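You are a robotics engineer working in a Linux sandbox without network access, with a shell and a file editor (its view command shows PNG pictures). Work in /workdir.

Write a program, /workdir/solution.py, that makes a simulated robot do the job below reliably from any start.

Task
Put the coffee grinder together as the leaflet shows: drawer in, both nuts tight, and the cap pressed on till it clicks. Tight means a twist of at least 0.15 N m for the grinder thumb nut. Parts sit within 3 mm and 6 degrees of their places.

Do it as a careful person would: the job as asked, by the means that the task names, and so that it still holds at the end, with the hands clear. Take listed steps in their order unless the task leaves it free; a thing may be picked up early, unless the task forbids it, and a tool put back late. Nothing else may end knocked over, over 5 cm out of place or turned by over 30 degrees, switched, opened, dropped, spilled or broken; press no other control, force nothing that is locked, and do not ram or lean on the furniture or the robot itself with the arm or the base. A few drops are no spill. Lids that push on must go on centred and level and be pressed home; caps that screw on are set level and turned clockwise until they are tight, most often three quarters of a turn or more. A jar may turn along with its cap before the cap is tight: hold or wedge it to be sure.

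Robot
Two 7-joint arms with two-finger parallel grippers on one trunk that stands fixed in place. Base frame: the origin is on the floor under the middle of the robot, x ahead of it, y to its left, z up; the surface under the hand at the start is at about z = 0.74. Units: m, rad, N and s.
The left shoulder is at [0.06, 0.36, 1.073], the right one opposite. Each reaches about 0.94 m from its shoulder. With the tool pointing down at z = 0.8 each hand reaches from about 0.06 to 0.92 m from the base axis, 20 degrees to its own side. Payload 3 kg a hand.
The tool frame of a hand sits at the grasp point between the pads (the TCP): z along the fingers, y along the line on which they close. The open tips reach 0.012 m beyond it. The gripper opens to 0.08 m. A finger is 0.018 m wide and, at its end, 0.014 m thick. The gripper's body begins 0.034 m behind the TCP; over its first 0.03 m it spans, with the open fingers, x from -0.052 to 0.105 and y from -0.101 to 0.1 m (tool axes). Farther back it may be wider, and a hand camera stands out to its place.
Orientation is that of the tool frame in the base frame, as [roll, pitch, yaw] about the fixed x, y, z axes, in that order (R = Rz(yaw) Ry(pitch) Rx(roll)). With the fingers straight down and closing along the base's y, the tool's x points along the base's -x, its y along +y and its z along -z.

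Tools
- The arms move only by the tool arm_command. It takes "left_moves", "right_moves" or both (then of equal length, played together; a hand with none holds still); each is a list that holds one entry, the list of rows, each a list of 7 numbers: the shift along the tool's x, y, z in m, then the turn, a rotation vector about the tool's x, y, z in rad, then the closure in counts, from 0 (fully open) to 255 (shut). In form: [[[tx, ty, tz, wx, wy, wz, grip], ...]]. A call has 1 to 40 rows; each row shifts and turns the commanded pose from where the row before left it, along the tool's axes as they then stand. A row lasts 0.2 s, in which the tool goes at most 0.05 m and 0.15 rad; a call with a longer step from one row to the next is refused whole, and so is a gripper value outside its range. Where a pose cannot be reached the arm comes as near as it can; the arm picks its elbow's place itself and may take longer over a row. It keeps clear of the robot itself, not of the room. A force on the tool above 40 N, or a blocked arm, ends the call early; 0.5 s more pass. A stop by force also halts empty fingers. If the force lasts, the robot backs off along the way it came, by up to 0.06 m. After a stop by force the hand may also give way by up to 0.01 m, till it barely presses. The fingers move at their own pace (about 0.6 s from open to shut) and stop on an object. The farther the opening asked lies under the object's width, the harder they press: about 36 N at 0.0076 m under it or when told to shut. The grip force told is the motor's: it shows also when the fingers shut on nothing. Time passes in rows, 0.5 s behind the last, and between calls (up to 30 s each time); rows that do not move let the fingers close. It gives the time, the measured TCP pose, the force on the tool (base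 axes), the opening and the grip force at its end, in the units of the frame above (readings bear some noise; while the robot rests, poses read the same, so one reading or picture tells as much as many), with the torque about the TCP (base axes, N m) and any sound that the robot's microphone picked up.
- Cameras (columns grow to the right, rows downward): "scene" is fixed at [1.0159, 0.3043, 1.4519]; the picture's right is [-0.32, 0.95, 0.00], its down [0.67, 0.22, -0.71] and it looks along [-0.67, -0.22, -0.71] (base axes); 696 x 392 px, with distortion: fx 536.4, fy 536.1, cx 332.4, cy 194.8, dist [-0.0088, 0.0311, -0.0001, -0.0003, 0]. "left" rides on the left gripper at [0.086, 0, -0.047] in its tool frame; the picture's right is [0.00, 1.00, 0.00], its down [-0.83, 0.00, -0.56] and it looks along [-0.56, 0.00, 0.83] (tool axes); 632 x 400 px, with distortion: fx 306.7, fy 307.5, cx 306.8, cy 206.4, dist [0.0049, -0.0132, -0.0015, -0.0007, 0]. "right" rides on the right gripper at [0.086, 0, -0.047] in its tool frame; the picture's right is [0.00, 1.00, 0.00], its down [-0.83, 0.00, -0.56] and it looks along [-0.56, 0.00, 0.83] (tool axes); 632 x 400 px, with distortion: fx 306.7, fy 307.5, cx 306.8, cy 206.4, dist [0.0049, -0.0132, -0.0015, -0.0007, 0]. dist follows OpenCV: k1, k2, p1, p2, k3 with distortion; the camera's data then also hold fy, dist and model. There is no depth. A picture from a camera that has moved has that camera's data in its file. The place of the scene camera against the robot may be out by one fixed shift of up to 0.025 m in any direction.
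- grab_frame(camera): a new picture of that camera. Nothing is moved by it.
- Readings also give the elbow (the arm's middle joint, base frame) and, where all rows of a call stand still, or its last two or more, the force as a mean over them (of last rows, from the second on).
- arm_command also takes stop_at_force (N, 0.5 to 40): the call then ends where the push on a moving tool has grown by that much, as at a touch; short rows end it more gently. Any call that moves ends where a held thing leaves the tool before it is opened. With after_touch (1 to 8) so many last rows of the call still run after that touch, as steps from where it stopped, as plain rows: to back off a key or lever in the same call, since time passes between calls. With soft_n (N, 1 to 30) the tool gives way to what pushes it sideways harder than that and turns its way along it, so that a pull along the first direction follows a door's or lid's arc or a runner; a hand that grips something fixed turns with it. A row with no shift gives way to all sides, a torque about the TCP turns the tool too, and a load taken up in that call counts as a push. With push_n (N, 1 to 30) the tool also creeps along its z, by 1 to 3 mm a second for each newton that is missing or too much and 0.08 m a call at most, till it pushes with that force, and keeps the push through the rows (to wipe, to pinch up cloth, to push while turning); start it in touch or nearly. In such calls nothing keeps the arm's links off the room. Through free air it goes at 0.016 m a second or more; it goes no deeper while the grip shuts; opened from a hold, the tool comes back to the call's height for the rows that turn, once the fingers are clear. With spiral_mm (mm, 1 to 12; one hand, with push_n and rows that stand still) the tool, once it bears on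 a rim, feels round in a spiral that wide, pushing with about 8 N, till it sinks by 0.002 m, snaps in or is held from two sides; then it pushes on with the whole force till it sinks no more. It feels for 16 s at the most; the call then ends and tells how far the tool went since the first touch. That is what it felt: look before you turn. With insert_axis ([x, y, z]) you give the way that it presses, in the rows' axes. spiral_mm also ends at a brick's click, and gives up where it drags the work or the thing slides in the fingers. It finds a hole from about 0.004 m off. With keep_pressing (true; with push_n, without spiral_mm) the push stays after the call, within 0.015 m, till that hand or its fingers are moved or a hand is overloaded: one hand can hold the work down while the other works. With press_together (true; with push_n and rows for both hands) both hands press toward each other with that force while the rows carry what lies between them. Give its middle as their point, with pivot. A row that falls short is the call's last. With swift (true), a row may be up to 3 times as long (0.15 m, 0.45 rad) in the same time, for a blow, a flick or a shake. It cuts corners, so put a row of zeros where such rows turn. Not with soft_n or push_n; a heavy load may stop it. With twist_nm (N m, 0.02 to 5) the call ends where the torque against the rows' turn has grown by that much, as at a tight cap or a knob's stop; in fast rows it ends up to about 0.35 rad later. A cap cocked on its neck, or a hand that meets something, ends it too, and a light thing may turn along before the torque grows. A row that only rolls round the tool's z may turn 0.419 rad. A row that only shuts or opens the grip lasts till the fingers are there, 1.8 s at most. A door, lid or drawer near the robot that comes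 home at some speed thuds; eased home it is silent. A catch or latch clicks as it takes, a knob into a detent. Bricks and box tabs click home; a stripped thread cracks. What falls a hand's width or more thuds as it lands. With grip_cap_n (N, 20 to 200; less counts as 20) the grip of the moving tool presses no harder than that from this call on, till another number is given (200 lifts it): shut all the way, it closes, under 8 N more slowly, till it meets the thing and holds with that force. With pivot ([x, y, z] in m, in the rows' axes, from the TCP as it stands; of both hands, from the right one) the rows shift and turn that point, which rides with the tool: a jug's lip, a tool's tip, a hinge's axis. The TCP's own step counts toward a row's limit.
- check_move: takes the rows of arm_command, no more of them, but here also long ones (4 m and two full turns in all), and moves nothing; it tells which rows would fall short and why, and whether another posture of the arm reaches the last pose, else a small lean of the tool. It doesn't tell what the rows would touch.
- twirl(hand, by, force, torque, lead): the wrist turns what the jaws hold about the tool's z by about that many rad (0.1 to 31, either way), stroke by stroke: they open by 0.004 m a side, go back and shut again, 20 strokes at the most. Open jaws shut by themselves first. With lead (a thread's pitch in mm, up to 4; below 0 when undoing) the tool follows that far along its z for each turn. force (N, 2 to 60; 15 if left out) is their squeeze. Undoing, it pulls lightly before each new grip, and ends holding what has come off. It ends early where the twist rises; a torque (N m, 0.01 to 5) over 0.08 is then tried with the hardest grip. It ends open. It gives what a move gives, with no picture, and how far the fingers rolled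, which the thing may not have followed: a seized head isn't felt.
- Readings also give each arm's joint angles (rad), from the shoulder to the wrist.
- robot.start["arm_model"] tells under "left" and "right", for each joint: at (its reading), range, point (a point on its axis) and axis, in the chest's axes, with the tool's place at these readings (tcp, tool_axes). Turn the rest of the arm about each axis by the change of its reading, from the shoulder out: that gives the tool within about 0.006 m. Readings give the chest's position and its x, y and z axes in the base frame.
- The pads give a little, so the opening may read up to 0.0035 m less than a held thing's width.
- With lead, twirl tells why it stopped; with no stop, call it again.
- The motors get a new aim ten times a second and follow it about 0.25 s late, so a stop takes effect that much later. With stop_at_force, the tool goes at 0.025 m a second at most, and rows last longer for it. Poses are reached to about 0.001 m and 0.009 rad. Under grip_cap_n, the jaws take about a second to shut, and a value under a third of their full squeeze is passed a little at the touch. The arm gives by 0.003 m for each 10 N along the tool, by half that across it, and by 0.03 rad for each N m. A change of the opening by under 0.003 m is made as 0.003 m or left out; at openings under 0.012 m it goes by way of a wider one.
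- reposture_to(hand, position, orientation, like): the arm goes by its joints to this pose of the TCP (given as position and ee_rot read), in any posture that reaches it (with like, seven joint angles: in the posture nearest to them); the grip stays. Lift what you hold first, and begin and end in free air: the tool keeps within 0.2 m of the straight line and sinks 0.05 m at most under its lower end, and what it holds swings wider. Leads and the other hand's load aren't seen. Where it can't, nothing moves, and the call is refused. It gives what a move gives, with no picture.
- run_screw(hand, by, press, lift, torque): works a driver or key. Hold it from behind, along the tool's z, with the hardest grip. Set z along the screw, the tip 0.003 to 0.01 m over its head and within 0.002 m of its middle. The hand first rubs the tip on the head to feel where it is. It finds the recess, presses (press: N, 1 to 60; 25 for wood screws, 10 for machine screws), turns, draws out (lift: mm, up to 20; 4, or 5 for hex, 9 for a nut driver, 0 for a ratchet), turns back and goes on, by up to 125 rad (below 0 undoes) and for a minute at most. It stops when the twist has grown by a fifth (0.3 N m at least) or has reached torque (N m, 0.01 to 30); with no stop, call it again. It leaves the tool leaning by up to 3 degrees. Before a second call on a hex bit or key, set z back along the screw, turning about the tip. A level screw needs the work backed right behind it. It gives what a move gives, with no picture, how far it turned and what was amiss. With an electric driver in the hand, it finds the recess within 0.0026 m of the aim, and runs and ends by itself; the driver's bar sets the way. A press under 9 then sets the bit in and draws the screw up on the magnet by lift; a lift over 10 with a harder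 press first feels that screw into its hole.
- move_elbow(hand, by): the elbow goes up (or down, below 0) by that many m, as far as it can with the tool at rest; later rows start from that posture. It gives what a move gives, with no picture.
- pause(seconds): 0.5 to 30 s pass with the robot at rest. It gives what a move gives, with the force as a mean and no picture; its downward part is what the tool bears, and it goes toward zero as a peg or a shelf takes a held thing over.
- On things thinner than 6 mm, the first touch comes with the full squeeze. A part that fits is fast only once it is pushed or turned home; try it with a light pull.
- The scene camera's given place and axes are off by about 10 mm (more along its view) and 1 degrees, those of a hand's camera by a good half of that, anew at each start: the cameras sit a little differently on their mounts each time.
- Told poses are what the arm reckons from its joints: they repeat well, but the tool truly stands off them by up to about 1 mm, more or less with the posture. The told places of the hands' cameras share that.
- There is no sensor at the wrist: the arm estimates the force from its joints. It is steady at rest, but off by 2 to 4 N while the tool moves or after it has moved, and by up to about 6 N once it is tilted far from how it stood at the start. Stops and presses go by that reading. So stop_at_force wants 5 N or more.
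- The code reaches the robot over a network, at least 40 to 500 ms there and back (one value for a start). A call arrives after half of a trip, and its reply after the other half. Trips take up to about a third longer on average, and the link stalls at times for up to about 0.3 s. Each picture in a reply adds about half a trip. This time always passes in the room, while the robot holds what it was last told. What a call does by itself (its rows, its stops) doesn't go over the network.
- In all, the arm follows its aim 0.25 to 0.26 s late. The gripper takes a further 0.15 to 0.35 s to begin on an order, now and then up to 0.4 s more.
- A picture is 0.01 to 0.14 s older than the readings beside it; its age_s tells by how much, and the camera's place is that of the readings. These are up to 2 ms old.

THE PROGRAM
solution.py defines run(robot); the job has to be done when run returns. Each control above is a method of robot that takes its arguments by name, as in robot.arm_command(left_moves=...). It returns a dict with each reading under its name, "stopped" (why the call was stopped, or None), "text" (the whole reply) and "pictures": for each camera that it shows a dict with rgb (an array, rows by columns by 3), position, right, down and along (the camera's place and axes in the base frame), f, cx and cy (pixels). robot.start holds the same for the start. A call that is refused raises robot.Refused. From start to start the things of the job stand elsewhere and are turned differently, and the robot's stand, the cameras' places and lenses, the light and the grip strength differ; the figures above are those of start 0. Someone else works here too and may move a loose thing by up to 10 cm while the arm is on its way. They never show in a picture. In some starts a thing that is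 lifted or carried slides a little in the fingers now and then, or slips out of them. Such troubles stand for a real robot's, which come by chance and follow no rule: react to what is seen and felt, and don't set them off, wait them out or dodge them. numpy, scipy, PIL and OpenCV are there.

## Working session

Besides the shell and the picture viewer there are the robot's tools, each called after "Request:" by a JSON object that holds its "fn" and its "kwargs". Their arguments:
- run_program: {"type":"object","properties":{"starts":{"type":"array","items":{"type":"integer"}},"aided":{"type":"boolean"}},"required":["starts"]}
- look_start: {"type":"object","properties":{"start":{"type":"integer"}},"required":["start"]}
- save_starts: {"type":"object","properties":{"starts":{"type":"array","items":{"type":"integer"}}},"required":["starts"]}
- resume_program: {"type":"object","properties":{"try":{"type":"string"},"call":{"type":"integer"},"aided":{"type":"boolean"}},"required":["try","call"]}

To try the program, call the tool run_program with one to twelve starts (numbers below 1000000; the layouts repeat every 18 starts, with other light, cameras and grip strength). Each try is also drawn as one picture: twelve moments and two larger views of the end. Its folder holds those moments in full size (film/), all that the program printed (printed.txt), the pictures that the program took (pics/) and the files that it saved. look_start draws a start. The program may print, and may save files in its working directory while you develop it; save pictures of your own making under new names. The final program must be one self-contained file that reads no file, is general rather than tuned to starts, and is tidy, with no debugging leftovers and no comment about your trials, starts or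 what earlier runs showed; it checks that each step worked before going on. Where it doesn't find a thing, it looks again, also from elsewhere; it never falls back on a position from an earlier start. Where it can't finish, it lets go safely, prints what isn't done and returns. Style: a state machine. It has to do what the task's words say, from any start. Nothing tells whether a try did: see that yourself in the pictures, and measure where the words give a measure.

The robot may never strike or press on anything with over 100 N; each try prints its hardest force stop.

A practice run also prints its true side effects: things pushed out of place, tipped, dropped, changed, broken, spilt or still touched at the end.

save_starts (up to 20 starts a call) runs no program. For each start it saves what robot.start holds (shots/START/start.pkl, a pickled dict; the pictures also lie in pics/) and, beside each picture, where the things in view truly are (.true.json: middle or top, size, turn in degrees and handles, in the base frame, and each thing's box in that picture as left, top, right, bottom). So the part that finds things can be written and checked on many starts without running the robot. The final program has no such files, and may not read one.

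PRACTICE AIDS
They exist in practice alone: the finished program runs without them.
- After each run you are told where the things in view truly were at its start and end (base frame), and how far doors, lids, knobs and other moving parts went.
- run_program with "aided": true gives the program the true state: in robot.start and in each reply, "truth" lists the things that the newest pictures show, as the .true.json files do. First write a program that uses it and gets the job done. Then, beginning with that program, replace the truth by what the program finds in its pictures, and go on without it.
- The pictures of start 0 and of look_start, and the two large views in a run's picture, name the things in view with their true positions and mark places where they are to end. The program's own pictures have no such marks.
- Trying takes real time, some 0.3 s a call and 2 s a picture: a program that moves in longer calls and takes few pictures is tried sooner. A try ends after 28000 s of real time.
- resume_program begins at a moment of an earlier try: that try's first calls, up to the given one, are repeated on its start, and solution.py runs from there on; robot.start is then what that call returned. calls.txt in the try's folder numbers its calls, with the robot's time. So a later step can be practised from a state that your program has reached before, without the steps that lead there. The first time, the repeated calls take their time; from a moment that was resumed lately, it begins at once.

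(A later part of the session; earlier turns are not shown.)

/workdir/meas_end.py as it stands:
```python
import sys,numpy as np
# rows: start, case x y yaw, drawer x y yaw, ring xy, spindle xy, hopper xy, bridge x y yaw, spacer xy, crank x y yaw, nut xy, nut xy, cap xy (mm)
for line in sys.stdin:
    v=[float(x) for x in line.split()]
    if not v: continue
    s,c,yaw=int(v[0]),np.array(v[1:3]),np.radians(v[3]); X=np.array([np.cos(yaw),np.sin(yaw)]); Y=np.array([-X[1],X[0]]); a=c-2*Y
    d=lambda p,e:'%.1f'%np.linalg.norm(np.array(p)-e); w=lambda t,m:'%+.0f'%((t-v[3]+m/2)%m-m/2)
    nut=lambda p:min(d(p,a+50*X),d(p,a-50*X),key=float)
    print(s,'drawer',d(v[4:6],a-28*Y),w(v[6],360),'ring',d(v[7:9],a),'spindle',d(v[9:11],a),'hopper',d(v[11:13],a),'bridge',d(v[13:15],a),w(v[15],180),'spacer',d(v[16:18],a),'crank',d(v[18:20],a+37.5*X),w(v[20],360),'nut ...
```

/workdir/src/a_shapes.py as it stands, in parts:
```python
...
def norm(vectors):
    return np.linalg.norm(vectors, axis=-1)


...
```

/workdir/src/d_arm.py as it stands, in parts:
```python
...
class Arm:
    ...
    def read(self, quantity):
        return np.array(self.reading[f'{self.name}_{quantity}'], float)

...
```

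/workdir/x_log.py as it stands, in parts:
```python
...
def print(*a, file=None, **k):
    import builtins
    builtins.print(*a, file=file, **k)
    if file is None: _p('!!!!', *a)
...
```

View /workdir/runs/035_start154/film.png

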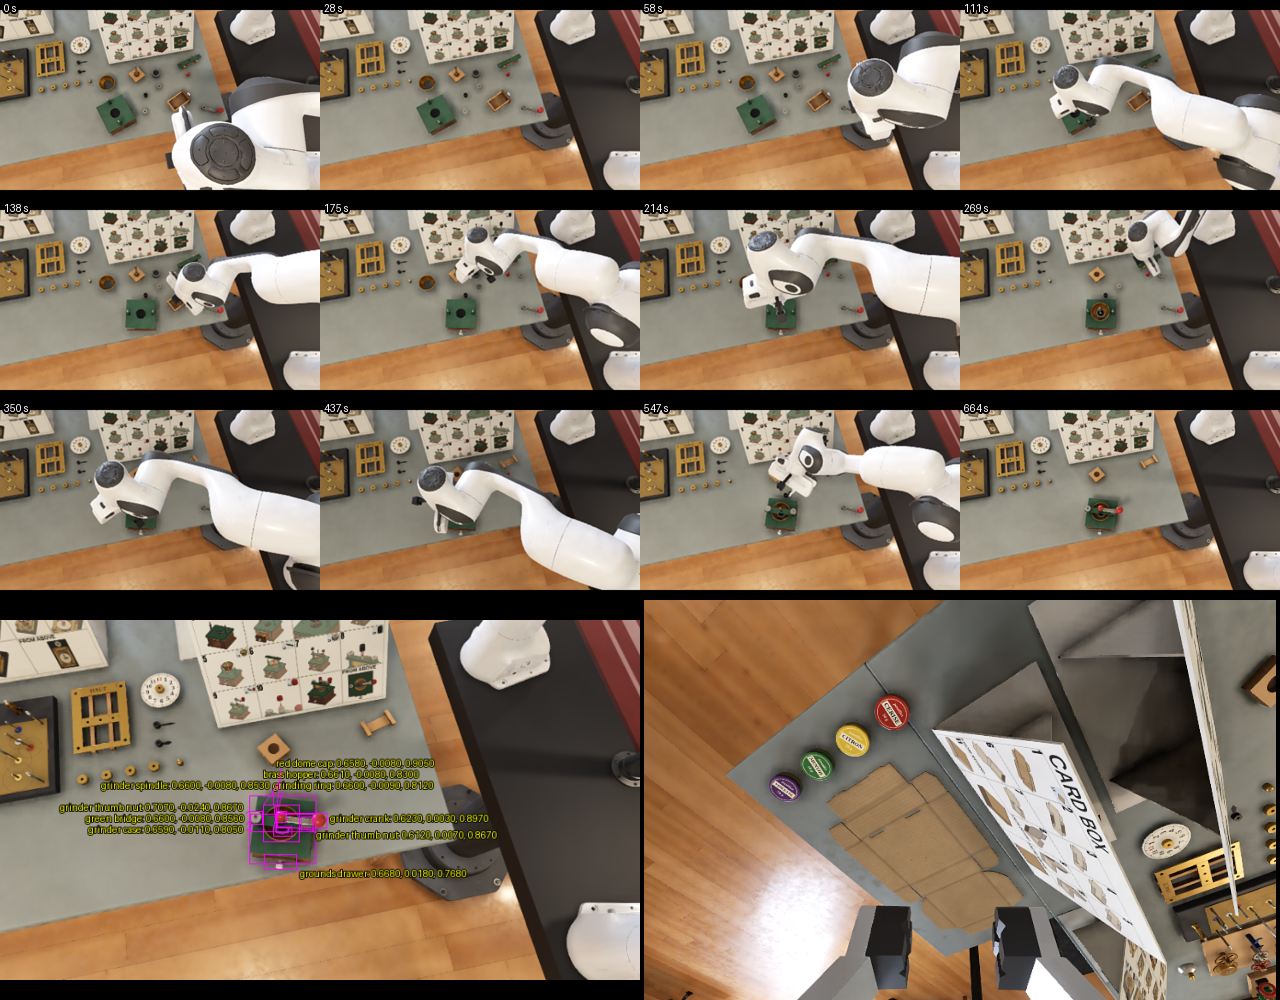

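Request:
{"fn": "run_program", "kwargs": {"starts": [162,166,170,173,176,179]}}

```text
start 162: the program ran to its end; ended at 725 s after 388 calls; force stops 0; side effects: none; picture: runs/036_start162/film.png
truly, at the start (base frame, m): grinder case middle [0.513, -0.052, 0.805], turned -90.0 degrees; grounds drawer middle [0.476, 0.104, 0.758], turned -127.0 degrees; grinding ring middle [0.33, -0.009, 0.752], turned -113.0 degrees; grinder spindle middle [0.632, -0.095, 0.798], turned 180.0 degrees; brass hopper middle [0.654, 0.036, 0.758], turned -9.0 degrees; green bridge middle [0.32, -0.092, 0.756], turned -160.0 degrees; black spacer middle [0.4, 0.01, 0.75], turned 27.0 degrees; grinder crank middle [0.642, 0.162, 0.759], turned 29.0 degrees; grinder thumb nut middle [0.439, 0.199, 0.747], turned 69.0 degrees; grinder thumb nut middle [0.38, 0.111, 0.747], turned -43.0 degrees; red dome cap middle [0.349, 0.049, 0.748], turned 176.0 degrees; grinder leaflet middle [0.533, -0.242, 0.873], turned -179.0 degrees; box leaflet middle [0.58, -0.456, 0.873], turned 0.0 degrees; spindle block middle [0.632, -0.095, 0.75], turned 180.0 degrees; bridge rest middle [0.32, -0.092, 0.746], turned -160.0 degrees
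truly, at the end (base frame, m): grinder case middle [0.511, -0.056, 0.805], turned 175.0 degrees; grounds drawer middle [0.513, -0.026, 0.768], turned 175.0 degrees; grinding ring middle [0.511, -0.054, 0.812], turned -140.0 degrees; grinder spindle middle [0.51, -0.054, 0.853], turned 173.0 degrees; brass hopper middle [0.51, -0.054, 0.83], turned 174.0 degrees; green bridge middle [0.51, -0.054, 0.856], turned 175.0 degrees; black spacer middle [0.51, -0.054, 0.87], turned -29.0 degrees; grinder crank middle [0.471, -0.05, 0.896], turned 174.0 degrees; grinder thumb nut middle [0.461, -0.05, 0.867], turned -5.0 degrees; grinder thumb nut middle [0.561, -0.058, 0.867], turned -111.0 degrees; red dome cap middle [0.508, -0.055, 0.905], turned 154.0 degrees
bridge: the move was stopped: stopped in row 3 (left hand): the held thing left the tool; the commanded pose is now the measured one

start 166: the program ran to its end; ended at 609 s after 351 calls; force stops 0; side effects: none; picture: runs/036_start166/film.png
truly, at the start (base frame, m): grinder case middle [0.614, -0.002, 0.805], turned 178.0 degrees; grounds drawer middle [0.583, 0.205, 0.758], turned -108.0 degrees; grinding ring middle [0.474, 0.137, 0.752], turned 3.0 degrees; grinder spindle middle [0.727, -0.002, 0.798], turned -178.0 degrees; brass hopper middle [0.748, 0.153, 0.758], turned 50.0 degrees; green bridge middle [0.464, -0.043, 0.756], turned 163.0 degrees; black spacer middle [0.361, 0.157, 0.75], turned -111.0 degrees; grinder crank middle [0.429, 0.047, 0.759], turned 46.0 degrees; grinder thumb nut middle [0.742, 0.063, 0.747], turned -10.0 degrees; grinder thumb nut middle [0.565, 0.121, 0.747], turned 170.0 degrees; red dome cap middle [0.418, 0.177, 0.748], turned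 153.0 degrees; grinder leaflet middle [0.594, -0.19, 0.873], turned 180.0 degrees; spindle block middle [0.727, -0.002, 0.75], turned -178.0 degrees; box leaflet middle [0.68, -0.406, 0.873], turned 0.0 degrees; bridge rest middle [0.464, -0.043, 0.746], turned 163.0 degrees
truly, at the end (base frame, m): grinder case middle [0.612, -0.004, 0.805], turned 178.0 degrees; grounds drawer middle [0.612, 0.026, 0.768], turned 178.0 degrees; grinding ring middle [0.612, -0.002, 0.812], turned 32.0 degrees; grinder spindle middle [0.612, -0.001, 0.853], turned 148.0 degrees; brass hopper middle [0.612, -0.002, 0.83], turned -11.0 degrees; green bridge middle [0.612, -0.002, 0.856], turned -2.0 degrees; black spacer middle [0.613, -0.001, 0.87], turned -130.0 degrees; grinder crank middle [0.574, 0.0, 0.897], turned 177.0 degrees; grinder thumb nut middle [0.562, 0.0, 0.867], turned -176.0 degrees; grinder thumb nut middle [0.662, -0.004, 0.867], turned 156.0 degrees; red dome cap middle [0.612, -0.001, 0.905], turned 146.0 degrees
nut 2: the nut has to be set right on the table first

start 170: the program ran to its end; ended at 760 s after 352 calls; force stops 1, the hardest at 40 N; side effects: none; picture: runs/036_start170/film.png
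truly, at the start (base frame, m): grinder case middle [0.5, 0.017, 0.805], turned -173.0 degrees; grinder spindle middle [0.657, -0.018, 0.798], turned 177.0 degrees; brass hopper middle [0.718, 0.085, 0.758], turned -120.0 degrees; green bridge middle [0.347, -0.055, 0.756], turned -176.0 degrees; black spacer middle [0.402, 0.058, 0.75], turned -178.0 degrees; grinder crank middle [0.317, 0.11, 0.759], turned -34.0 degrees; grinder thumb nut middle [0.355, 0.036, 0.747], turned 4.0 degrees; grinder thumb nut middle [0.636, 0.108, 0.747], turned -113.0 degrees; red dome cap middle [0.511, 0.15, 0.748], turned 132.0 degrees; grinder leaflet middle [0.517, -0.193, 0.873], turned -179.0 degrees; spindle block middle [0.657, -0.018, 0.75], turned 177.0 degrees; centre cap middle [0.82, -0.025, 0.748], turned 180.0 degrees; enamel clock face middle [0.845, -0.225, 0.754], turned 180.0 degrees; box leaflet middle [0.58, -0.406, 0.873], turned 0.0 degrees; long minute hand middle [0.847, -0.135, 0.745], turned 90.0 degrees; short hour hand middle [0.854, -0.085, 0.745], turned 180.0 degrees
truly, at the end (base frame, m): grinder case middle [0.504, -0.008, 0.805], turned -176.0 degrees; grounds drawer middle [0.501, 0.022, 0.768], turned -176.0 degrees; grinding ring middle [0.504, -0.006, 0.812], turned 0.0 degrees; grinder spindle middle [0.504, -0.006, 0.852], turned -174.0 degrees; brass hopper middle [0.503, -0.007, 0.83], turned 84.0 degrees; green bridge middle [0.503, -0.006, 0.856], turned -176.0 degrees; black spacer middle [0.504, -0.006, 0.87], turned 86.0 degrees; grinder crank middle [0.466, -0.009, 0.897], turned -175.0 degrees; grinder thumb nut middle [0.554, -0.003, 0.867], turned 74.0 degrees; grinder thumb nut middle [0.454, -0.009, 0.867], turned -151.0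 degrees; red dome cap middle [0.503, -0.006, 0.904], turned 119.0 degrees
cap: the cap is not where it was

start 173: the program ran to its end; ended at 852 s after 408 calls; force stops 0; side effects: none; picture: runs/036_start173/film.png
truly, at the start (base frame, m): grinder case middle [0.552, -0.024, 0.805], turned 100.0 degrees; grounds drawer middle [0.755, 0.091, 0.758], turned 179.0 degrees; grinding ring middle [0.559, 0.155, 0.752], turned -66.0 degrees; grinder spindle middle [0.727, -0.045, 0.798], turned 152.0 degrees; brass hopper middle [0.855, 0.065, 0.758], turned 122.0 degrees; green bridge middle [0.394, -0.084, 0.756], turned 168.0 degrees; grinder thumb nut middle [0.474, 0.168, 0.747], turned 80.0 degrees; grinder thumb nut middle [0.644, 0.134, 0.747], turned 37.0 degrees; red dome cap middle [0.298, -0.186, 0.748], turned 173.0 degrees; grinder leaflet middle [0.597, -0.239, 0.873], turned 179.0 degrees; spindle block middle [0.727, -0.045, 0.75], turned 152.0 degrees; box leaflet middle [0.63, -0.456, 0.873], turned 0.0 degrees; centre cap middle [0.87, -0.075, 0.748], turned 180.0 degrees; bridge rest middle [0.394, -0.084, 0.746], turned 168.0 degrees; enamel clock face middle [0.895, -0.275, 0.754], turned 180.0 degrees; dial rest middle [0.895, -0.275, 0.746], turned 180.0 degrees
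truly, at the end (base frame, m): grinder case middle [0.576, -0.053, 0.805], turned 159.0 degrees; grounds drawer middle [0.587, -0.025, 0.768], turned 159.0 degrees; grinding ring middle [0.576, -0.051, 0.812], turned -62.0 degrees; grinder spindle middle [0.577, -0.051, 0.853], turned -157.0 degrees; brass hopper middle [0.576, -0.05, 0.83], turned 164.0 degrees; green bridge middle [0.576, -0.051, 0.856], turned -21.0 degrees; black spacer middle [0.577, -0.051, 0.87], turned -143.0 degrees; grinder crank middle [0.541, -0.038, 0.897], turned 159.0 degrees; grinder thumb nut middle [0.623, -0.069, 0.867], turned 71.0 degrees; grinder thumb nut middle [0.53, -0.034, 0.867], turned -1.0 degrees; red dome cap middle [0.576, -0.051, 0.905], turned -160.0 degrees
nut 2: the nut is not where it was

start 176: the program ran to its end; ended at 652 s after 342 calls; force stops 1, the hardest at 40 N; side effects: none; picture: runs/036_start176/film.png
truly, at the start (base frame, m): grinder case middle [0.499, -0.061, 0.805], turned -178.0 degrees; grounds drawer middle [0.482, 0.178, 0.758], turned 103.0 degrees; grinding ring middle [0.349, 0.027, 0.752], turned -98.0 degrees; grinder spindle middle [0.609, -0.073, 0.798], turned -179.0 degrees; brass hopper middle [0.723, -0.054, 0.758], turned -179.0 degrees; green bridge middle [0.327, -0.061, 0.756], turned 164.0 degrees; black spacer middle [0.638, 0.044, 0.75], turned 1.0 degrees; grinder crank middle [0.264, 0.045, 0.759], turned -93.0 degrees; grinder thumb nut middle [0.521, 0.031, 0.747], turned 2.0 degrees; grinder thumb nut middle [0.371, 0.127, 0.747], turned -164.0 degrees; red dome cap middle [0.595, 0.051, 0.748], turned 31.0 degrees; grinder leaflet middle [0.51, -0.244, 0.873], turned 180.0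 degrees; box leaflet middle [0.58, -0.456, 0.873], turned 0.0 degrees; spindle block middle [0.609, -0.073, 0.75], turned -179.0 degrees; enamel clock face middle [0.845, -0.275, 0.754], turned 180.0 degrees; dial rest middle [0.845, -0.275, 0.746], turned 180.0 degrees
truly, at the end (base frame, m): grinder case middle [0.469, -0.066, 0.805], turned 179.0 degrees; grounds drawer middle [0.468, -0.036, 0.768], turned 179.0 degrees; grinding ring middle [0.469, -0.064, 0.812], turned -149.0 degrees; grinder spindle middle [0.469, -0.064, 0.853], turned 156.0 degrees; brass hopper middle [0.47, -0.064, 0.83], turned -73.0 degrees; green bridge middle [0.469, -0.063, 0.856], turned -1.0 degrees; black spacer middle [0.469, -0.064, 0.87], turned -65.0 degrees; grinder crank middle [0.43, -0.063, 0.896], turned 179.0 degrees; grinder thumb nut middle [0.419, -0.064, 0.867], turned 77.0 degrees; grinder thumb nut middle [0.519, -0.065, 0.867], turned 136.0 degrees; red dome cap middle [0.467, -0.064, 0.905], turned 24.0 degrees

start 179: the program ran to its end; ended at 656 s after 342 calls; force stops 0; side effects: none; picture: runs/036_start179/film.png
truly, at the start (base frame, m): grinder case middle [0.736, -0.054, 0.805], turned -57.0 degrees; grounds drawer middle [0.445, -0.001, 0.758], turned 12.0 degrees; grinding ring middle [0.554, -0.121, 0.752], turned -2.0 degrees; grinder spindle middle [0.689, -0.233, 0.798], turned 168.0 degrees; brass hopper middle [0.793, -0.217, 0.758], turned 165.0 degrees; green bridge middle [0.424, -0.175, 0.756], turned 170.0 degrees; black spacer middle [0.453, -0.106, 0.75], turned -104.0 degrees; grinder crank middle [0.582, -0.227, 0.759], turned 36.0 degrees; grinder thumb nut middle [0.328, -0.124, 0.747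], turned -176.0 degrees; grinder thumb nut middle [0.526, -0.034, 0.747], turned 107.0 degrees; red dome cap middle [0.326, -0.17, 0.748], turned -43.0 degrees; grinder leaflet middle [0.543, -0.396, 0.873], turned -180.0 degrees; bridge rest middle [0.424, -0.175, 0.746], turned 170.0 degrees; spindle block middle [0.689, -0.233, 0.75], turned 168.0 degrees
truly, at the end (base frame, m): grinder case middle [0.663, -0.029, 0.805], turned 148.0 degrees; grounds drawer middle [0.679, -0.003, 0.768], turned 148.0 degrees; grinding ring middle [0.665, -0.028, 0.812], turned -99.0 degrees; grinder spindle middle [0.665, -0.027, 0.852], turned 180.0 degrees; brass hopper middle [0.664, -0.027, 0.83], turned 6.0 degrees; green bridge middle [0.665, -0.028, 0.856], turned -32.0 degrees; black spacer middle [0.665, -0.027, 0.87], turned -81.0 degrees; grinder crank middle [0.633, -0.006, 0.897], turned 147.0 degrees; grinder thumb nut middle [0.622, -0.001, 0.867], turned -165.0 degrees; grinder thumb nut middle [0.707, -0.053, 0.867], turned 156.0 degrees; red dome cap middle [0.664, -0.026, 0.905], turned -53.0 degrees
```

```bash
cd /workdir; for d in runs/036_*; do echo "== $d"; cat $d/printed.txt; done; python3 meas_end.py <<'E'
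162 511 -56 175 513 -26 175 511 -54 510 -54 510 -54 510 -54 175 510 -54 471 -50 174 461 -50 561 -58 508 -55
166 612 -4 178 612 26 178 612 -2 612 -1 612 -2 612 -2 -2 613 -1 574 0 177 562 0 662 -4 612 -1
170 504 -8 -176 501 22 -176 504 -6 504 -6 503 -7 503 -6 -176 504 -6 466 -9 -175 554 -3 454 -9 503 -6
173 576 -53 159 587 -25 159 576 -51 577 -51 576 -50 576 -51 -21 577 -51 541 -38 159 623 -69 530 -34 576 -51
176 469 -66 179 468 -36 179 469 -64 469 -64 470 -64 469 -63 -1 469 -64 430 -63 179 419 -64 519 -65 467 -64
179 663 -29 148 679 -3 148 665 -28 665 -27 664 -27 665 -28 -32 665 -27 633 -6 147 622 -1 707 -53 664 -26
E
python3 - <<'P'
import cv2,glob,numpy as np
ims=[]
for d in sorted(glob.glob('/workdir/runs/036_*')):
    im=cv2.imread(sorted(glob.glob(d+'/film/*.png'))[-1]); im=cv2.resize(im,(640,360)); cv2.putText(im,d[-3:],(5,25),0,.8,(0,255,255),2); ims.append(im)
cv2.imwrite('/workdir/v/ends036.png',np.vstack([np.hstack(ims[i:i+2]) for i in (0,2,4)]))
P
tail -32 runs/036_start162/calls.txt
```

```text
== runs/036_start162
bridge: the move was stopped: stopped in row 3 (left hand): the held thing left the tool; the commanded pose is now the measured one
== runs/036_start166
nut 2: the nut has to be set right on the table first
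== runs/036_start170
cap: the cap is not where it was
== runs/036_start173
nut 2: the nut is not where it was
== runs/036_start176
== runs/036_start179
162 drawer 0.6 +0 ring 0.2 spindle 1.2 hopper 1.2 bridge 1.2 +0 spacer 1.2 crank 2.9 -1 nuts 0.5 0.4 cap 3.3
166 drawer 1.0 +0 ring 0.1 spindle 1.0 hopper 0.1 bridge 0.1 +0 spacer 1.4 crank 0.9 -1 nuts 0.3 0.3 cap 1.0
170 drawer 0.9 +0 ring 0.1 spindle 0.1 hopper 1.3 bridge 0.9 +0 spacer 0.1 crank 0.6 +1 nuts 0.5 0.5 cap 0.9
173 drawer 0.2 +0 ring 0.7 spindle 0.3 hopper 1.3 bridge 0.7 +0 spacer 0.3 crank 0.8 +0 nuts 0.4 0.8 cap 0.7
176 drawer 1.5 +0 ring 0.0 spindle 0.0 hopper 1.0 bridge 1.0 +0 spacer 0.0 crank 1.6 +0 nuts 0.9 0.1 cap 2.0
179 drawer 0.6 +0 ring 1.2 spindle 1.0 hopper 0.3 bridge 1.2 +0 spacer 1.0 crank 1.6 -1 nuts 0.4 1.0 cap 1.3
357 665.6 s arm_command
358 666.4 s arm_command
359 667.5 s arm_command
360 667.6 s grab_frame
361 670.3 s arm_command
362 670.4 s grab_frame
363 674.6 s arm_command
364 674.7 s grab_frame
365 678.9 s arm_command
366 679.0 s grab_frame
367 680.5 s arm_command
368 683.3 s arm_command
369 685.7 s arm_command
370 687.5 s arm_command
371 689.5 s arm_command
372 692.1 s arm_command
373 692.2 s grab_frame
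374 696.5 s arm_command
375 696.6 s grab_frame
376 703.5 s arm_command
377 703.6 s grab_frame
378 705.6 s arm_command
379 708.2 s arm_command
380 709.2 s arm_command
381 710.2 s arm_command
382 711.1 s arm_command
383 712.4 s arm_command
384 713.6 s arm_command
385 714.8 s arm_command
386 717.6 s arm_command
387 717.7 s grab_frame
388 725.4 s arm_command
```

View /workdir/v/ends036.png

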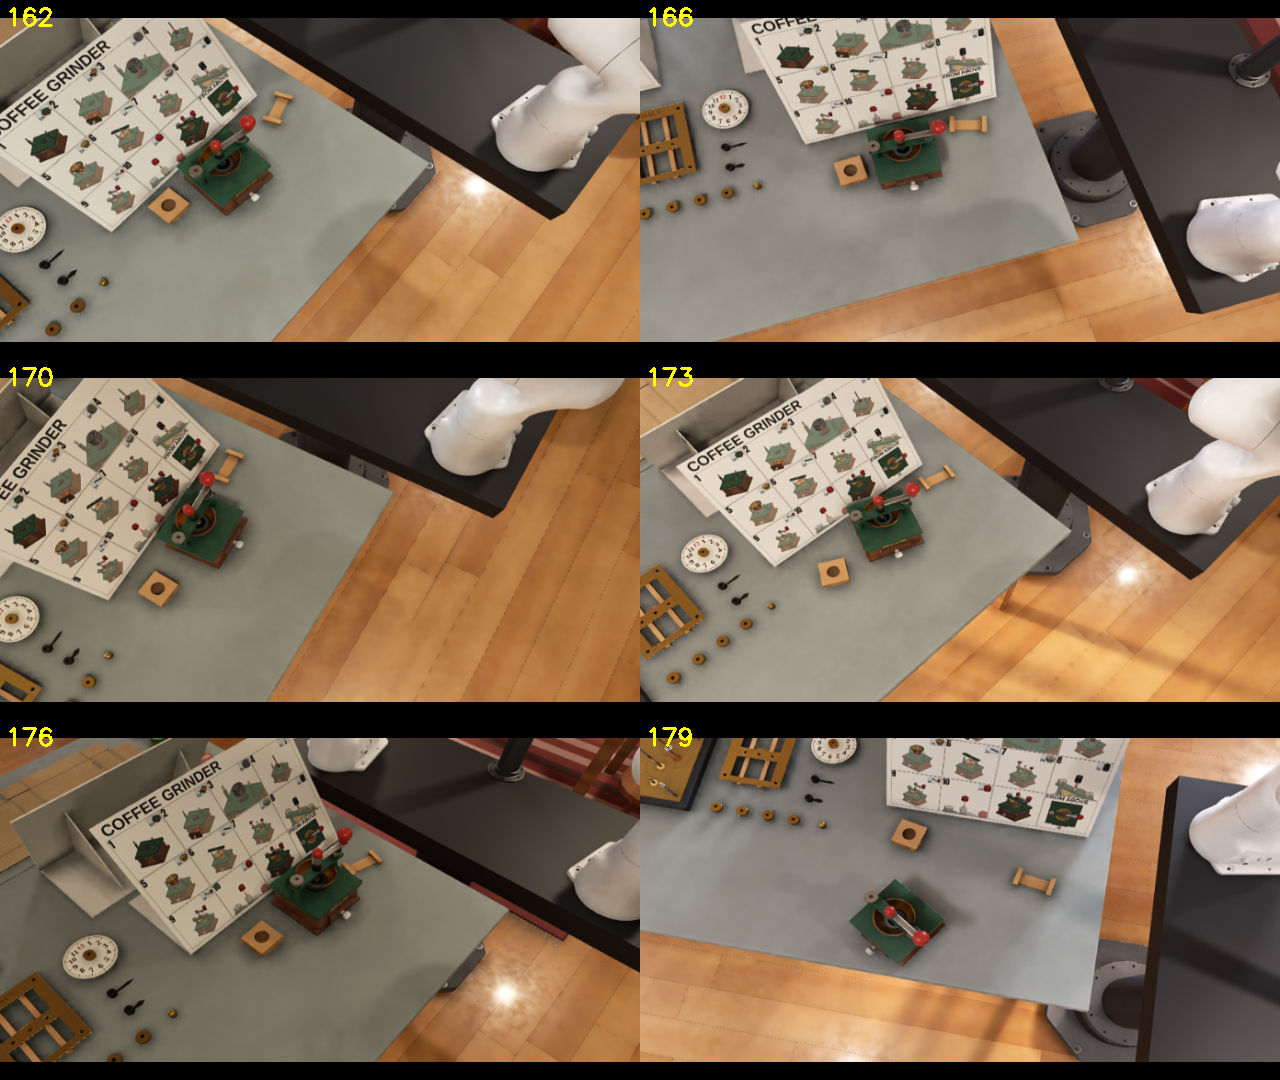

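View /workdir/runs/036_start162/film.png

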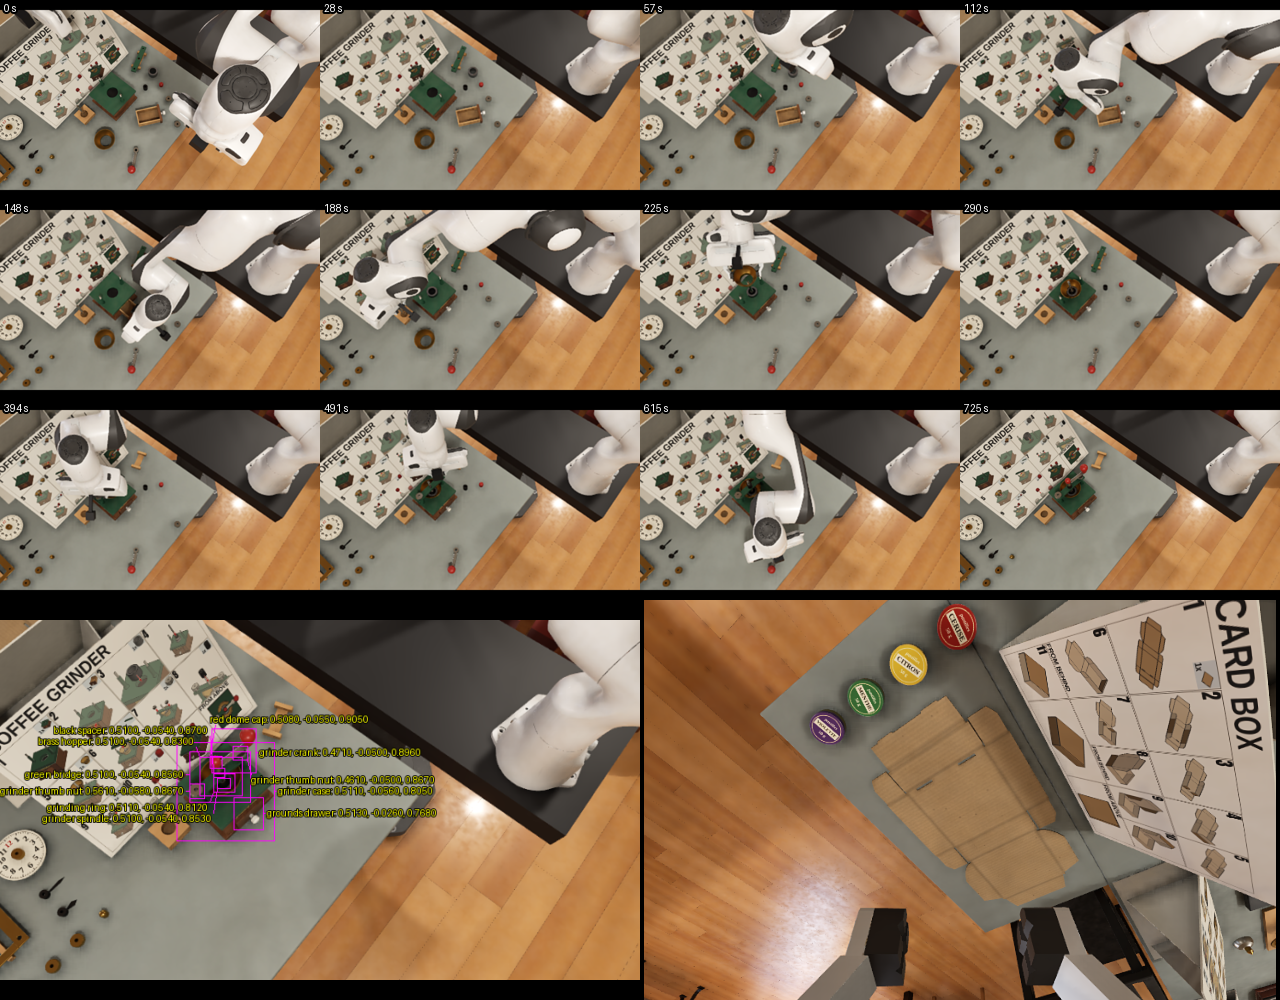

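```bash
cd /workdir && ls runs/036_start162/pics | wc -l; python3 - <<'P'
import json,glob,os
for f in sorted(glob.glob('/workdir/runs/036_start162/pics/*.json')):
    if 'true' in f: continue
    j=json.load(open(f)); print(os.path.basename(f)[:-5],[round(x*1000) for x in j['position']],end=' | ')
P
echo; sed -n 165,225p runs/036_start162/calls.txt | awk '{printf "%s:%s:%s ",$1,$2,substr($4,1,4)}'; sed -n 236,276p src/a_shapes.py
```

```text
228
000_left [417, 297, 1107] | 000_right [446, -210, 1140] | 000_scene [683, 288, 1671] | 006_right [300, -240, 1124] | 009_right [450, 51, 1116] | 012_right [550, -50, 1117] | 014_right [761, -119, 1111] | 021_left [420, 199, 1118] | 023_left [419, -121, 1124] | 026_left [660, 138, 1121] | 028_left [700, 0, 1112] | 032_left [590, 19, 1111] | 034_left [361, -149, 1118] | 037_left [330, 79, 1123] | 040_left [471, 34, 912] | 043_left [472, 33, 862] | 045_left [471, 33, 862] | 051_left [595, -13, 892] | 057_left [595, -11, 912] | 061_left [402, 160, 870] | 064_left [401, 161, 821] | 066_left [401, 161, 821] | 070_left [511, 2, 992] | 073_left [513, 162, 834] | 086_left [514, 152, 846] | 089_left [347, 74, 863] | 092_left [348, 74, 813] | 094_left [348, 75, 813] | 098_left [564, 15, 957] | 100_left [565, 18, 888] | 107_left [565, 17, 903] | 109_left [626, -10, 930] | 113_left [626, -10, 879] | 115_left [626, -10, 879] | 118_left [512, 36, 1018] | 120_left [513, 35, 962] | 127_left [511, 35, 964] | 130_left [633, 16, 922] | 133_left [633, 18, 872] | 135_left [633, 18, 872] | 139_left [532, -31, 1049] | 141_left [529, -32, 961] | 147_left [530, -32, 982] | 150_left [272, -98, 887] | 153_left [273, -99, 837] | 155_left [273, -99, 838] | 161_left [402, 216, 1118] | 163_left [402, -104, 1123] | 165_left [642, 156, 1119] | 167_left [681, 17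, 1112] | 170_left [572, 36, 1112] | 172_left [342, -132, 1120] | 174_left [312, 97, 1124] | 179_right [281, -223, 1122] | 182_right [430, 66, 1116] | 184_right [533, -33, 1117] | 187_right [741, -102, 1112] | 191_right [274, -97, 887] | 194_right [274, -98, 836] | 196_right [274, -98, 836] | 200_right [464, -41, 1019] | 203_right [465, -40, 993] | 207_right [465, -39, 961] | 214_right [469, -39, 974] | 217_right [402, 28, 852] | 220_right [402, 28, 802] | 222_right [402, 28, 802] | 226_right [509, -118, 978] | 228_right [507, -118, 938] | 262_right [638, -12, 921] | 264_right [644, -26, 921] | 266_right [647, -41, 921] | 269_right [647, -56, 922] | 271_right [645, -72, 921] | 273_right [640, -87, 921] | 275_right [632, -100, 922] | 278_right [631, -100, 952] | 281_right [454, 116, 852] | 284_right [455, 114, 803] | 286_right [455, 114, 803] | 289_right [406, -116, 980] | 292_right [407, -118, 939] | 325_right [384, -90, 922] | 327_right [379, -76, 922] | 329_right [375, -61, 922] | 331_right [374, -45, 922] | 333_right [377, -30, 923] | 335_right [382, -15, 922] | 338_right [382, -15, 953] | 341_right [446, -1, 890] | 344_right [447, -2, 842] | 346_right [447, -2, 842] | 349_right [525, -97, 1037] | 351_right [525, -100, 1010] | 357_right [525, -100, 992] | 359_right [567, 70, 854] | 362_right [568, 69, 805] | 365_right [568, 69, 805] | 368_right [589, -14, 999] | 370_right [587, -14, 973] | 376_right [587, -14, 974] | 378_right [362, -35, 850] | 381_right [362, -35, 801] | 383_right [362, -35, 801] | 386_right [491, -137, 997] | 389_right [491, -136, 971] | 400_right [489, -134, 1000] | 402_right [514, -79, 1026] | 404_right [482, -54, 1027] | 406_right [470, -130, 1008] | 414_right [514, -79, 1025] | 416_right [483, -54, 1027] | 418_right [512, -82, 1011] | 428_right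 [513, -84, 1011] | 
165:343.4:arm_ 166:343.4:grab 167:344.7:arm_ 168:344.8:grab 169:346.1:arm_ 170:347.0:move 171:350.4:arm_ 172:350.5:grab 173:352.4:arm_ 174:352.5:grab 175:353.7:arm_ 176:355.4:arm_ 177:357.0:arm_ 178:357.1:grab 179:360.8:arm_ 180:362.4:arm_ 181:363.4:arm_ 182:364.6:arm_ 183:366.3:arm_ 184:368.3:arm_ 185:368.4:grab 186:373.8:arm_ 187:373.9:grab 188:374.9:arm_ 189:376.3:arm_ 190:376.4:grab 191:377.9:arm_ 192:378.0:grab 193:379.3:arm_ 194:380.3:move 195:383.8:arm_ 196:383.9:grab 197:386.2:arm_ 198:386.3:grab 199:388.3:arm_ 200:390.5:arm_ 201:392.0:arm_ 202:394.4:arm_ 203:395.2:arm_ 204:398.8:arm_ 205:402.4:arm_ 206:403.4:arm_ 207:406.8:arm_ 208:410.2:arm_ 209:411.0:arm_ 210:414.9:arm_ 211:418.5:arm_ 212:419.3:arm_ 213:422.8:arm_ 214:426.4:arm_ 215:427.2:arm_ 216:431.0:arm_ 217:434.4:arm_ 218:435.3:arm_ 219:438.9:arm_ 220:442.5:arm_ 221:443.3:arm_ 222:446.7:arm_ 223:450.1:arm_ 224:450.9:arm_ 225:455.0:arm_         return pose_of(-np.r_[(low + high)[:2] / 2, low[2]], turn.as_rotvec())


STUD_X, STUD_TOP, PLATE_TOP, SPINDLE_TOP = 50, 131, 72, 164

SHAPES = {
    'case': Shape([
        Box('green', both(62), (-60, 62), (60, PLATE_TOP)), hole(20.5, PLATE_TOP),
        Box('wood', both(64), (-60, 64), (0, 10)), Box('wood', both(56), both(56), (46, 60)),
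        Box('wood', (-56, -29), both(56), (10, 46)), Box('wood', (29, 56), both(56), (10, 46)),
        Box('wood', both(29), (30, 55), (10, 46)),
        *[Lathe(None, [(0, 79), (5.5, 79), (5.5, 112), (3, 112), (3, 130), (2, STUD_TOP),
                       (0, STUD_TOP)], at=(x, 0, 0)) for x in both(STUD_X)]], 2 * np.pi),
    'drawer': Shape([
        Box('wood', (-27.5, -23.7), (0, 81.5), (0.5, 33)),
        Box('wood', (23.7, 27.5), (0, 81.5), (0.5, 33)),
        Box('wood', both(23.7), (77.7, 81.5), (0.5, 33)),
        Box('wood', both(23.7), (0, 77.7), (0.5, 4)),
        Box('wood', both(33), (-7.6, 0), (0, 35.6)),
        Lathe('grey', [(0, 8), (3.8, 8), (3.8, 17), (8, 17), (8, 24.5), (0, 27)],
              at=(0, 0, 18), turn=(np.pi / 2, 0, 0))], 2 * np.pi),
    'ring': Shape([tube('grey', 19.5, 13.5, 24), hole(13.5, 24)], 0),
    'spindle': Shape([Lathe(None, [(0, 0), (12.6, 0), (12.9, 6), (11.8, 11), (5.1, 27.9), (4, 27.9),
                                   (4, 101.3), (2.5, 104), (0, 104)])], 0),
    'block': Shape([Box('wood', both(28), both(28), (0, 20)), hole(13.8, 20)], np.pi / 2),
    'hopper': Shape([Lathe('brass', [(21, 0), (23.6, 0), (23.6, 12), (32.9, 23.5), (37, 36),
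                                     (34.8, 36), (30.9, 24), (21, 12)])], 0),
    'bridge': Shape([Box('green', both(62), both(10), (0, 8)), hole(4.6, 8),
                     *[hole(3.6, 8, x) for x in both(STUD_X)]], np.pi),
    'rest': Shape([Box('wood', both(31), both(12), (0, 4)),
                   *[Box('wood', (x - 4, x + 4), both(20), (0, 12)) for x in both(35)]], np.pi),
    'nut': Shape([Lathe('grey', [(4.2, 0), (7.8, 0), (7.8, 3.8), (11.2, 3.8), (11.2, 14),
                                 (3.25, 14), (3.25, 1)]), hole(3.25, 14), hole(3.25, 1)], 0),
    'spacer': Shape([tube('dark', 9, 4.45, 20)], 0),
    'crank': Shape([
        tube('grey', 9.5, 4.25, 16), hole(4.25, 16), Box('grey', (8, 72), both(5.3), (0, 4.5)),
        Lathe('red', [(0, 4.5), (7.8, 4.5), (7.8, 10), (12.8, 21), (13.6, 28), (12.4, 32),
                      (10.3, 35), (5, 37.5), (0, 38)], at=(70, 0, 0))], 2 * np.pi),
    'cap': Shape([Lathe('red', [(0, 0), (9, 0), (9, 10.6), (7.8, 13.2), (5, 15.2), (0, 16)])], 0),
}
```

```bash
cd /workdir && cat > t_off.py <<'P'
import pickle,sys,re,glob,numpy as np
np.set_printoptions(precision=1,suppress=True)
for r in sys.argv[1:]:
    C=pickle.load(open(f'runs/{r}/calls.pkl','rb')); L=open(f'runs/{r}/log.txt').read()
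    marks=[(int(m[1]),m[2]+' '+m[3].strip()) for m in re.finditer(r'^(\d+) == (check|run_down|tighten|point_crank|centre_spindle|finish) (.*?) ?t ',L,re.M)]
    print(r)
    for n,tag in marks:
        if any(k in tag for k in('drawer','ring','spindle ','hopper')) and 'centre' not in tag or 'run_down' in tag: continue
        c=next((c for c in C[n:] if c and c[0]=='grab_frame' and c[2].get('truth')),None) or [c for c in C if c and c[2].get('truth')][-1]
        T=c[2]['truth']; T=T['things'] if isinstance(T,dict) else T
        cs=[t for t in T if t['name']=='grinder case']
        if not cs: continue
        cs=cs[0]; y=np.radians(cs['yaw']); R=np.array([[np.cos(y),np.sin(y)],[-np.sin(y),np.cos(y)]]); o=[]
        for k in('grinding ring','green bridge','grinder spindle','red dome cap'):
            for t in T:
                p=R@(np.array(t['centre'])-cs['centre'])[:2]*1e3+[0,2]
                if t['name']==k and np.linalg.norm(p)<10: o.append(k.split()[-1]+' '+str(p))
        o+=['crank %+.1f'%((t['yaw']-cs['yaw']+180)%360-180) for t in T if t['name']=='grinder crank' and t['centre'][2]>.85]
        print('  %-22s'%tag,*o)
P
python3 t_off.py 033_start108 033_start112 033_start113 033_start118 033_start120 031_start109 031_start111 031_start114 | sed 's/\[ /[/g; s/  */ /g'
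```

```text
033_start108
 check spindle ring [0. -1.] spindle [0. -1.]
 check bridge ring [0. -1.] bridge [0. -1.] spindle [0. -1.]
 tighten nu ring [0. 0.] bridge [0. 0.] spindle [0. 0.]
 check nu ring [1.1 0.1] bridge [0.1 0. ] spindle [0.2 -1. ]
 tighten nu ring [0.1 1. ] bridge [1.1 0.1] spindle [0.1 1. ]
 check nu ring [-0.9 -0.1] bridge [0.2 -1. ] spindle [0.1 0. ]
 check spacer ring [-0.9 -0.1] bridge [0.2 -1. ] spindle [0.1 0. ]
 check crank ring [-0.9 -0.1] bridge [0.2 -1. ] spindle [1.2 -0.9] crank +0.0
 check cap ring [-0.9 -0.1] bridge [0.2 -1. ] spindle [1.1 0.1] cap [3.2 -0.8] crank -1.0
 centre_spindle ring [-0.9 -0.1] bridge [0.2 -1. ] spindle [1.1 0.1] cap [3.2 -0.8] crank -1.0
 point_crank ring [0.1 0. ] bridge [0.2 -1. ] spindle [0.1 0. ] cap [0.1 0. ] crank -1.0
 finish ring [0.1 0. ] bridge [0.2 -1. ] spindle [0.1 0. ] cap [0.1 0. ] crank -1.0
033_start112
 check spindle ring [0.1 0. ] spindle [1.1 -1. ]
 check bridge ring [0.1 0. ] bridge [0.1 0. ] spindle [1.1 -1. ]
 tighten nu ring [0.1 -1. ] bridge [0.1 -1. ] spindle [1.1 -1. ]
 check nu ring [0.1 -1. ] bridge [0.1 -1. ] spindle [1.1 -1. ]
 tighten nu ring [0.1 0. ] bridge [0.1 0. ] spindle [0.1 -1. ]
 check nu ring [0.1 0. ] bridge [0.1 0. ] spindle [0.1 -1. ]
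 check spacer ring [0.1 0. ] bridge [0.1 0. ] spindle [0.1 -1. ]
 check crank ring [-0.9 -0. ] bridge [0.1 0. ] spindle [0.1 -1. ] crank +0.0
 check cap ring [-0.9 -0. ] bridge [0.1 0. ] spindle [0.1 0. ] cap [1.1 0. ] crank +0.0
 centre_spindle ring [-0.9 -0. ] bridge [0.1 0. ] spindle [0.1 0. ] cap [1.1 0. ] crank +0.0
 point_crank ring [-0.9 -0. ] bridge [0.1 0. ] spindle [0.1 0. ] cap [1.1 0. ] crank +0.0
 finish ring [-0.9 -0. ] bridge [0.1 0. ] spindle [0.1 0. ] cap [1.1 0. ] crank +0.0
033_start113
 check spindle ring [-0.6 -0.9] spindle [-0.6 -0.9]
 check bridge ring [-0.6 -0.9] bridge [-0.4 0. ] spindle [-0.6 -0.9]
 tighten nu ring [-0.6 -0.9] bridge [-1.4 0.2] spindle [-0.6 -0.9]
 check nu ring [-0.6 -0.9] bridge [-1.6 -0.8] spindle [-0.6 -0.9]
 tighten nu ring [-0.4 0. ] bridge [-0.4 0. ] spindle [-0.6 -0.9]
 check nu ring [-0.4 0. ] bridge [-0.4 0. ] spindle [-0.6 -0.9]
 check spacer ring [-0.4 0. ] bridge [-0.4 0. ] spindle [-0.6 -0.9]
 check crank ring [-0.6 -0.9] bridge [-0.4 0. ] spindle [0.4 -1.1] crank +0.0
 check cap ring [-0.6 -0.9] bridge [-0.4 0. ] spindle [-0.6 -0.9] cap [1.3 -1.4] crank +0.0
 centre_spindle ring [-0.6 -0.9] bridge [-0.4 0. ] spindle [-0.6 -0.9] cap [1.3 -1.4] crank +0.0
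 point_crank ring [-0.6 -0.9] bridge [-0.4 0. ] spindle [-0.6 -0.9] cap [1.3 -1.4] crank +0.0
 finish ring [-0.6 -0.9] bridge [-0.4 0. ] spindle [-0.6 -0.9] cap [1.3 -1.4] crank +0.0
033_start118
 check spindle ring [0.9 -0. ] spindle [1.9 -0.1]
 check bridge ring [0.8 -1. ] bridge [0.8 -1. ] spindle [0.9 -0. ]
 tighten nu ring [0.8 -1. ] bridge [0.8 -1. ] spindle [0.9 -0. ]
 check nu ring [-0.2 -1. ] bridge [0.9 -0. ] spindle [0.9 -0. ]
 tighten nu ring [0.8 -1. ] bridge [0.8 -1. ] spindle [0.9 -0. ]
 check nu ring [0.8 -1. ] bridge [0.8 -1. ] spindle [0.9 -0. ]
 check spacer ring [0.8 -1. ] bridge [0.8 -1. ] spindle [0.9 -0. ]
 check crank ring [0.8 -1. ] bridge [0.8 -1. ] spindle [1.9 -0.1] crank +0.0
 check cap ring [-0.2 -1. ] bridge [0.8 -1. ] spindle [0.8 -1. ] cap [2.8 -1.2] crank +1.0
 centre_spindle ring [-0.2 -1. ] bridge [0.8 -1. ] spindle [0.8 -1. ] cap [2.8 -1.2] crank +1.0
 point_crank ring [0.8 -1. ] bridge [0.8 -1. ] spindle [0.8 -1. ] cap [0.8 -1. ] crank +0.0
 finish ring [0.8 -1. ] bridge [0.8 -1. ] spindle [0.8 -1. ] cap [0.8 -1. ] crank +0.0
033_start120
 check spindle ring [-0.2 0. ] spindle [-0.2 0. ]
 check bridge ring [0.8 -0.1] bridge [0.8 -0.1] spindle [0.8 -0.1]
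 tighten nu ring [-0.2 0. ] bridge [0.8 -0.1] spindle [-0.2 0. ]
 check nu ring [-0.2 0. ] bridge [0.8 -0.1] spindle [-0.2 0. ]
 tighten nu ring [0.8 -0.1] bridge [0.8 -0.1] spindle [0.8 -0.1]
 check nu ring [0.8 -0.1] bridge [0.8 -0.1] spindle [0.8 -0.1]
 check spacer ring [0.8 -0.1] bridge [0.8 -0.1] spindle [0.8 -0.1]
 check crank ring [0.8 -0.1] bridge [0.8 -0.1] spindle [0.8 -0.1] crank +1.0
 check cap ring [0.8 -0.1] bridge [0.8 -0.1] spindle [0.8 -0.1] cap [2.8 -0.3] crank +1.0
 centre_spindle ring [0.8 -0.1] bridge [0.8 -0.1] spindle [0.8 -0.1] cap [2.8 -0.3] crank +1.0
 point_crank ring [1.8 -0.2] bridge [0.8 -0.1] spindle [0.8 -0.1] cap [-0.2 0. ] crank -1.0
 finish ring [1.8 -0.2] bridge [0.8 -0.1] spindle [0.8 -0.1] cap [-0.2 0. ] crank -1.0
031_start109
 check spindle ring [0.1 0. ] spindle [0.1 0. ]
 check bridge ring [1.1 0. ] bridge [1.1 0. ] spindle [1.1 0. ]
 tighten nu ring [0.1 0. ] bridge [0. 1.] spindle [-1. 1.]
 check nu ring [0.1 0. ] bridge [0. 1.] spindle [-1. 1.]
 tighten nu ring [-1. 1.] bridge [-1. 1.] spindle [-2. 0.9]
 check nu ring [-0.9 -0. ] bridge [0.1 0. ] spindle [-0.9 -0. ]
 check spacer ring [-0.9 -0. ] bridge [0.1 0. ] spindle [-0.9 -0. ]
 check crank ring [-0.9 -0. ] bridge [0.1 0. ] spindle [0.1 0. ] crank +1.0
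 check cap ring [-0.8 -1. ] bridge [0.1 0. ] spindle [0.1 1. ] cap [2. 2.1] crank +5.0
 point_crank ring [-0.8 -1. ] bridge [0.1 0. ] spindle [0.1 1. ] cap [2. 2.1] crank +5.0
 finish ring [-0.8 -1. ] bridge [0.1 0. ] spindle [0.1 1. ] cap [2. 2.1] crank -1.0
031_start111
 check spindle ring [0.2 0. ] spindle [0.1 1. ]
 check bridge ring [0.2 0. ] bridge [0.1 1. ] spindle [0.1 1. ]
 tighten nu ring [0.2 0. ] bridge [0.2 0. ] spindle [0.1 1. ]
 check nu ring [0.2 0. ] bridge [0.2 0. ] spindle [0.1 1. ]
 tighten nu ring [0.2 0. ] bridge [-0.9 0.9] spindle [0.1 1. ]
 check nu ring [0.2 0. ] bridge [-0.9 0.9] spindle [0.1 1. ]
 check spacer ring [0.2 0. ] bridge [-0.9 0.9] spindle [0.1 1. ]
 check crank ring [0.2 0. ] bridge [-0.9 0.9] spindle [0.1 1. ] crank +1.0
 check cap ring [-0.7 -0.1] bridge [-0.9 0.9] spindle [0.2 0. ] cap [1.2 0.1] crank +2.0
 point_crank ring [-0.7 -0.1] bridge [-0.9 0.9] spindle [0.2 0. ] cap [1.2 0.1] crank +2.0
 finish ring [-0.7 -0.1] bridge [-0.9 0.9] spindle [0.2 0. ] cap [1.2 0.1] crank +2.0
031_start114
 check spindle ring [0.3 -0.8] spindle [-0.3 -1.6]
 check bridge ring [0.3 -0.8] bridge [-1.1 -1. ] spindle [-0.3 -1.6]
 tighten nu ring [-0.4 -0.2] bridge [-1. -1.] spindle [-1. -1.]
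 check nu ring [0.6 -0.8] bridge [-0.8 -1.1] spindle [0. -1.6]
 tighten nu ring [-0.3 -0.2] bridge [-1.1 0.3] spindle [-0.3 -0.2]
 check nu ring [-0.3 -1.2] bridge [-1.2 -0.8] spindle [-1.2 -0.8]
 check spacer ring [-0.3 -1.2] bridge [-1.2 -0.8] spindle [-1.2 -0.8]
 check crank ring [-0.3 -1.2] bridge [-1.2 -0.8] spindle [-0.3 -1.2] crank +0.0
 check cap ring [-1.2 -0.8] bridge [-1.2 -0.8] spindle [-0.3 -1.2] cap [0.7 -1.5] crank +0.0
 point_crank ring [-1.2 -0.8] bridge [-1.2 -0.8] spindle [-0.3 -1.2] cap [0.7 -1.5] crank +0.0
 finish ring [-1.2 -0.8] bridge [-1.2 -0.8] spindle [-0.3 -1.2] cap [0.7 -1.5] crank +0.0
```

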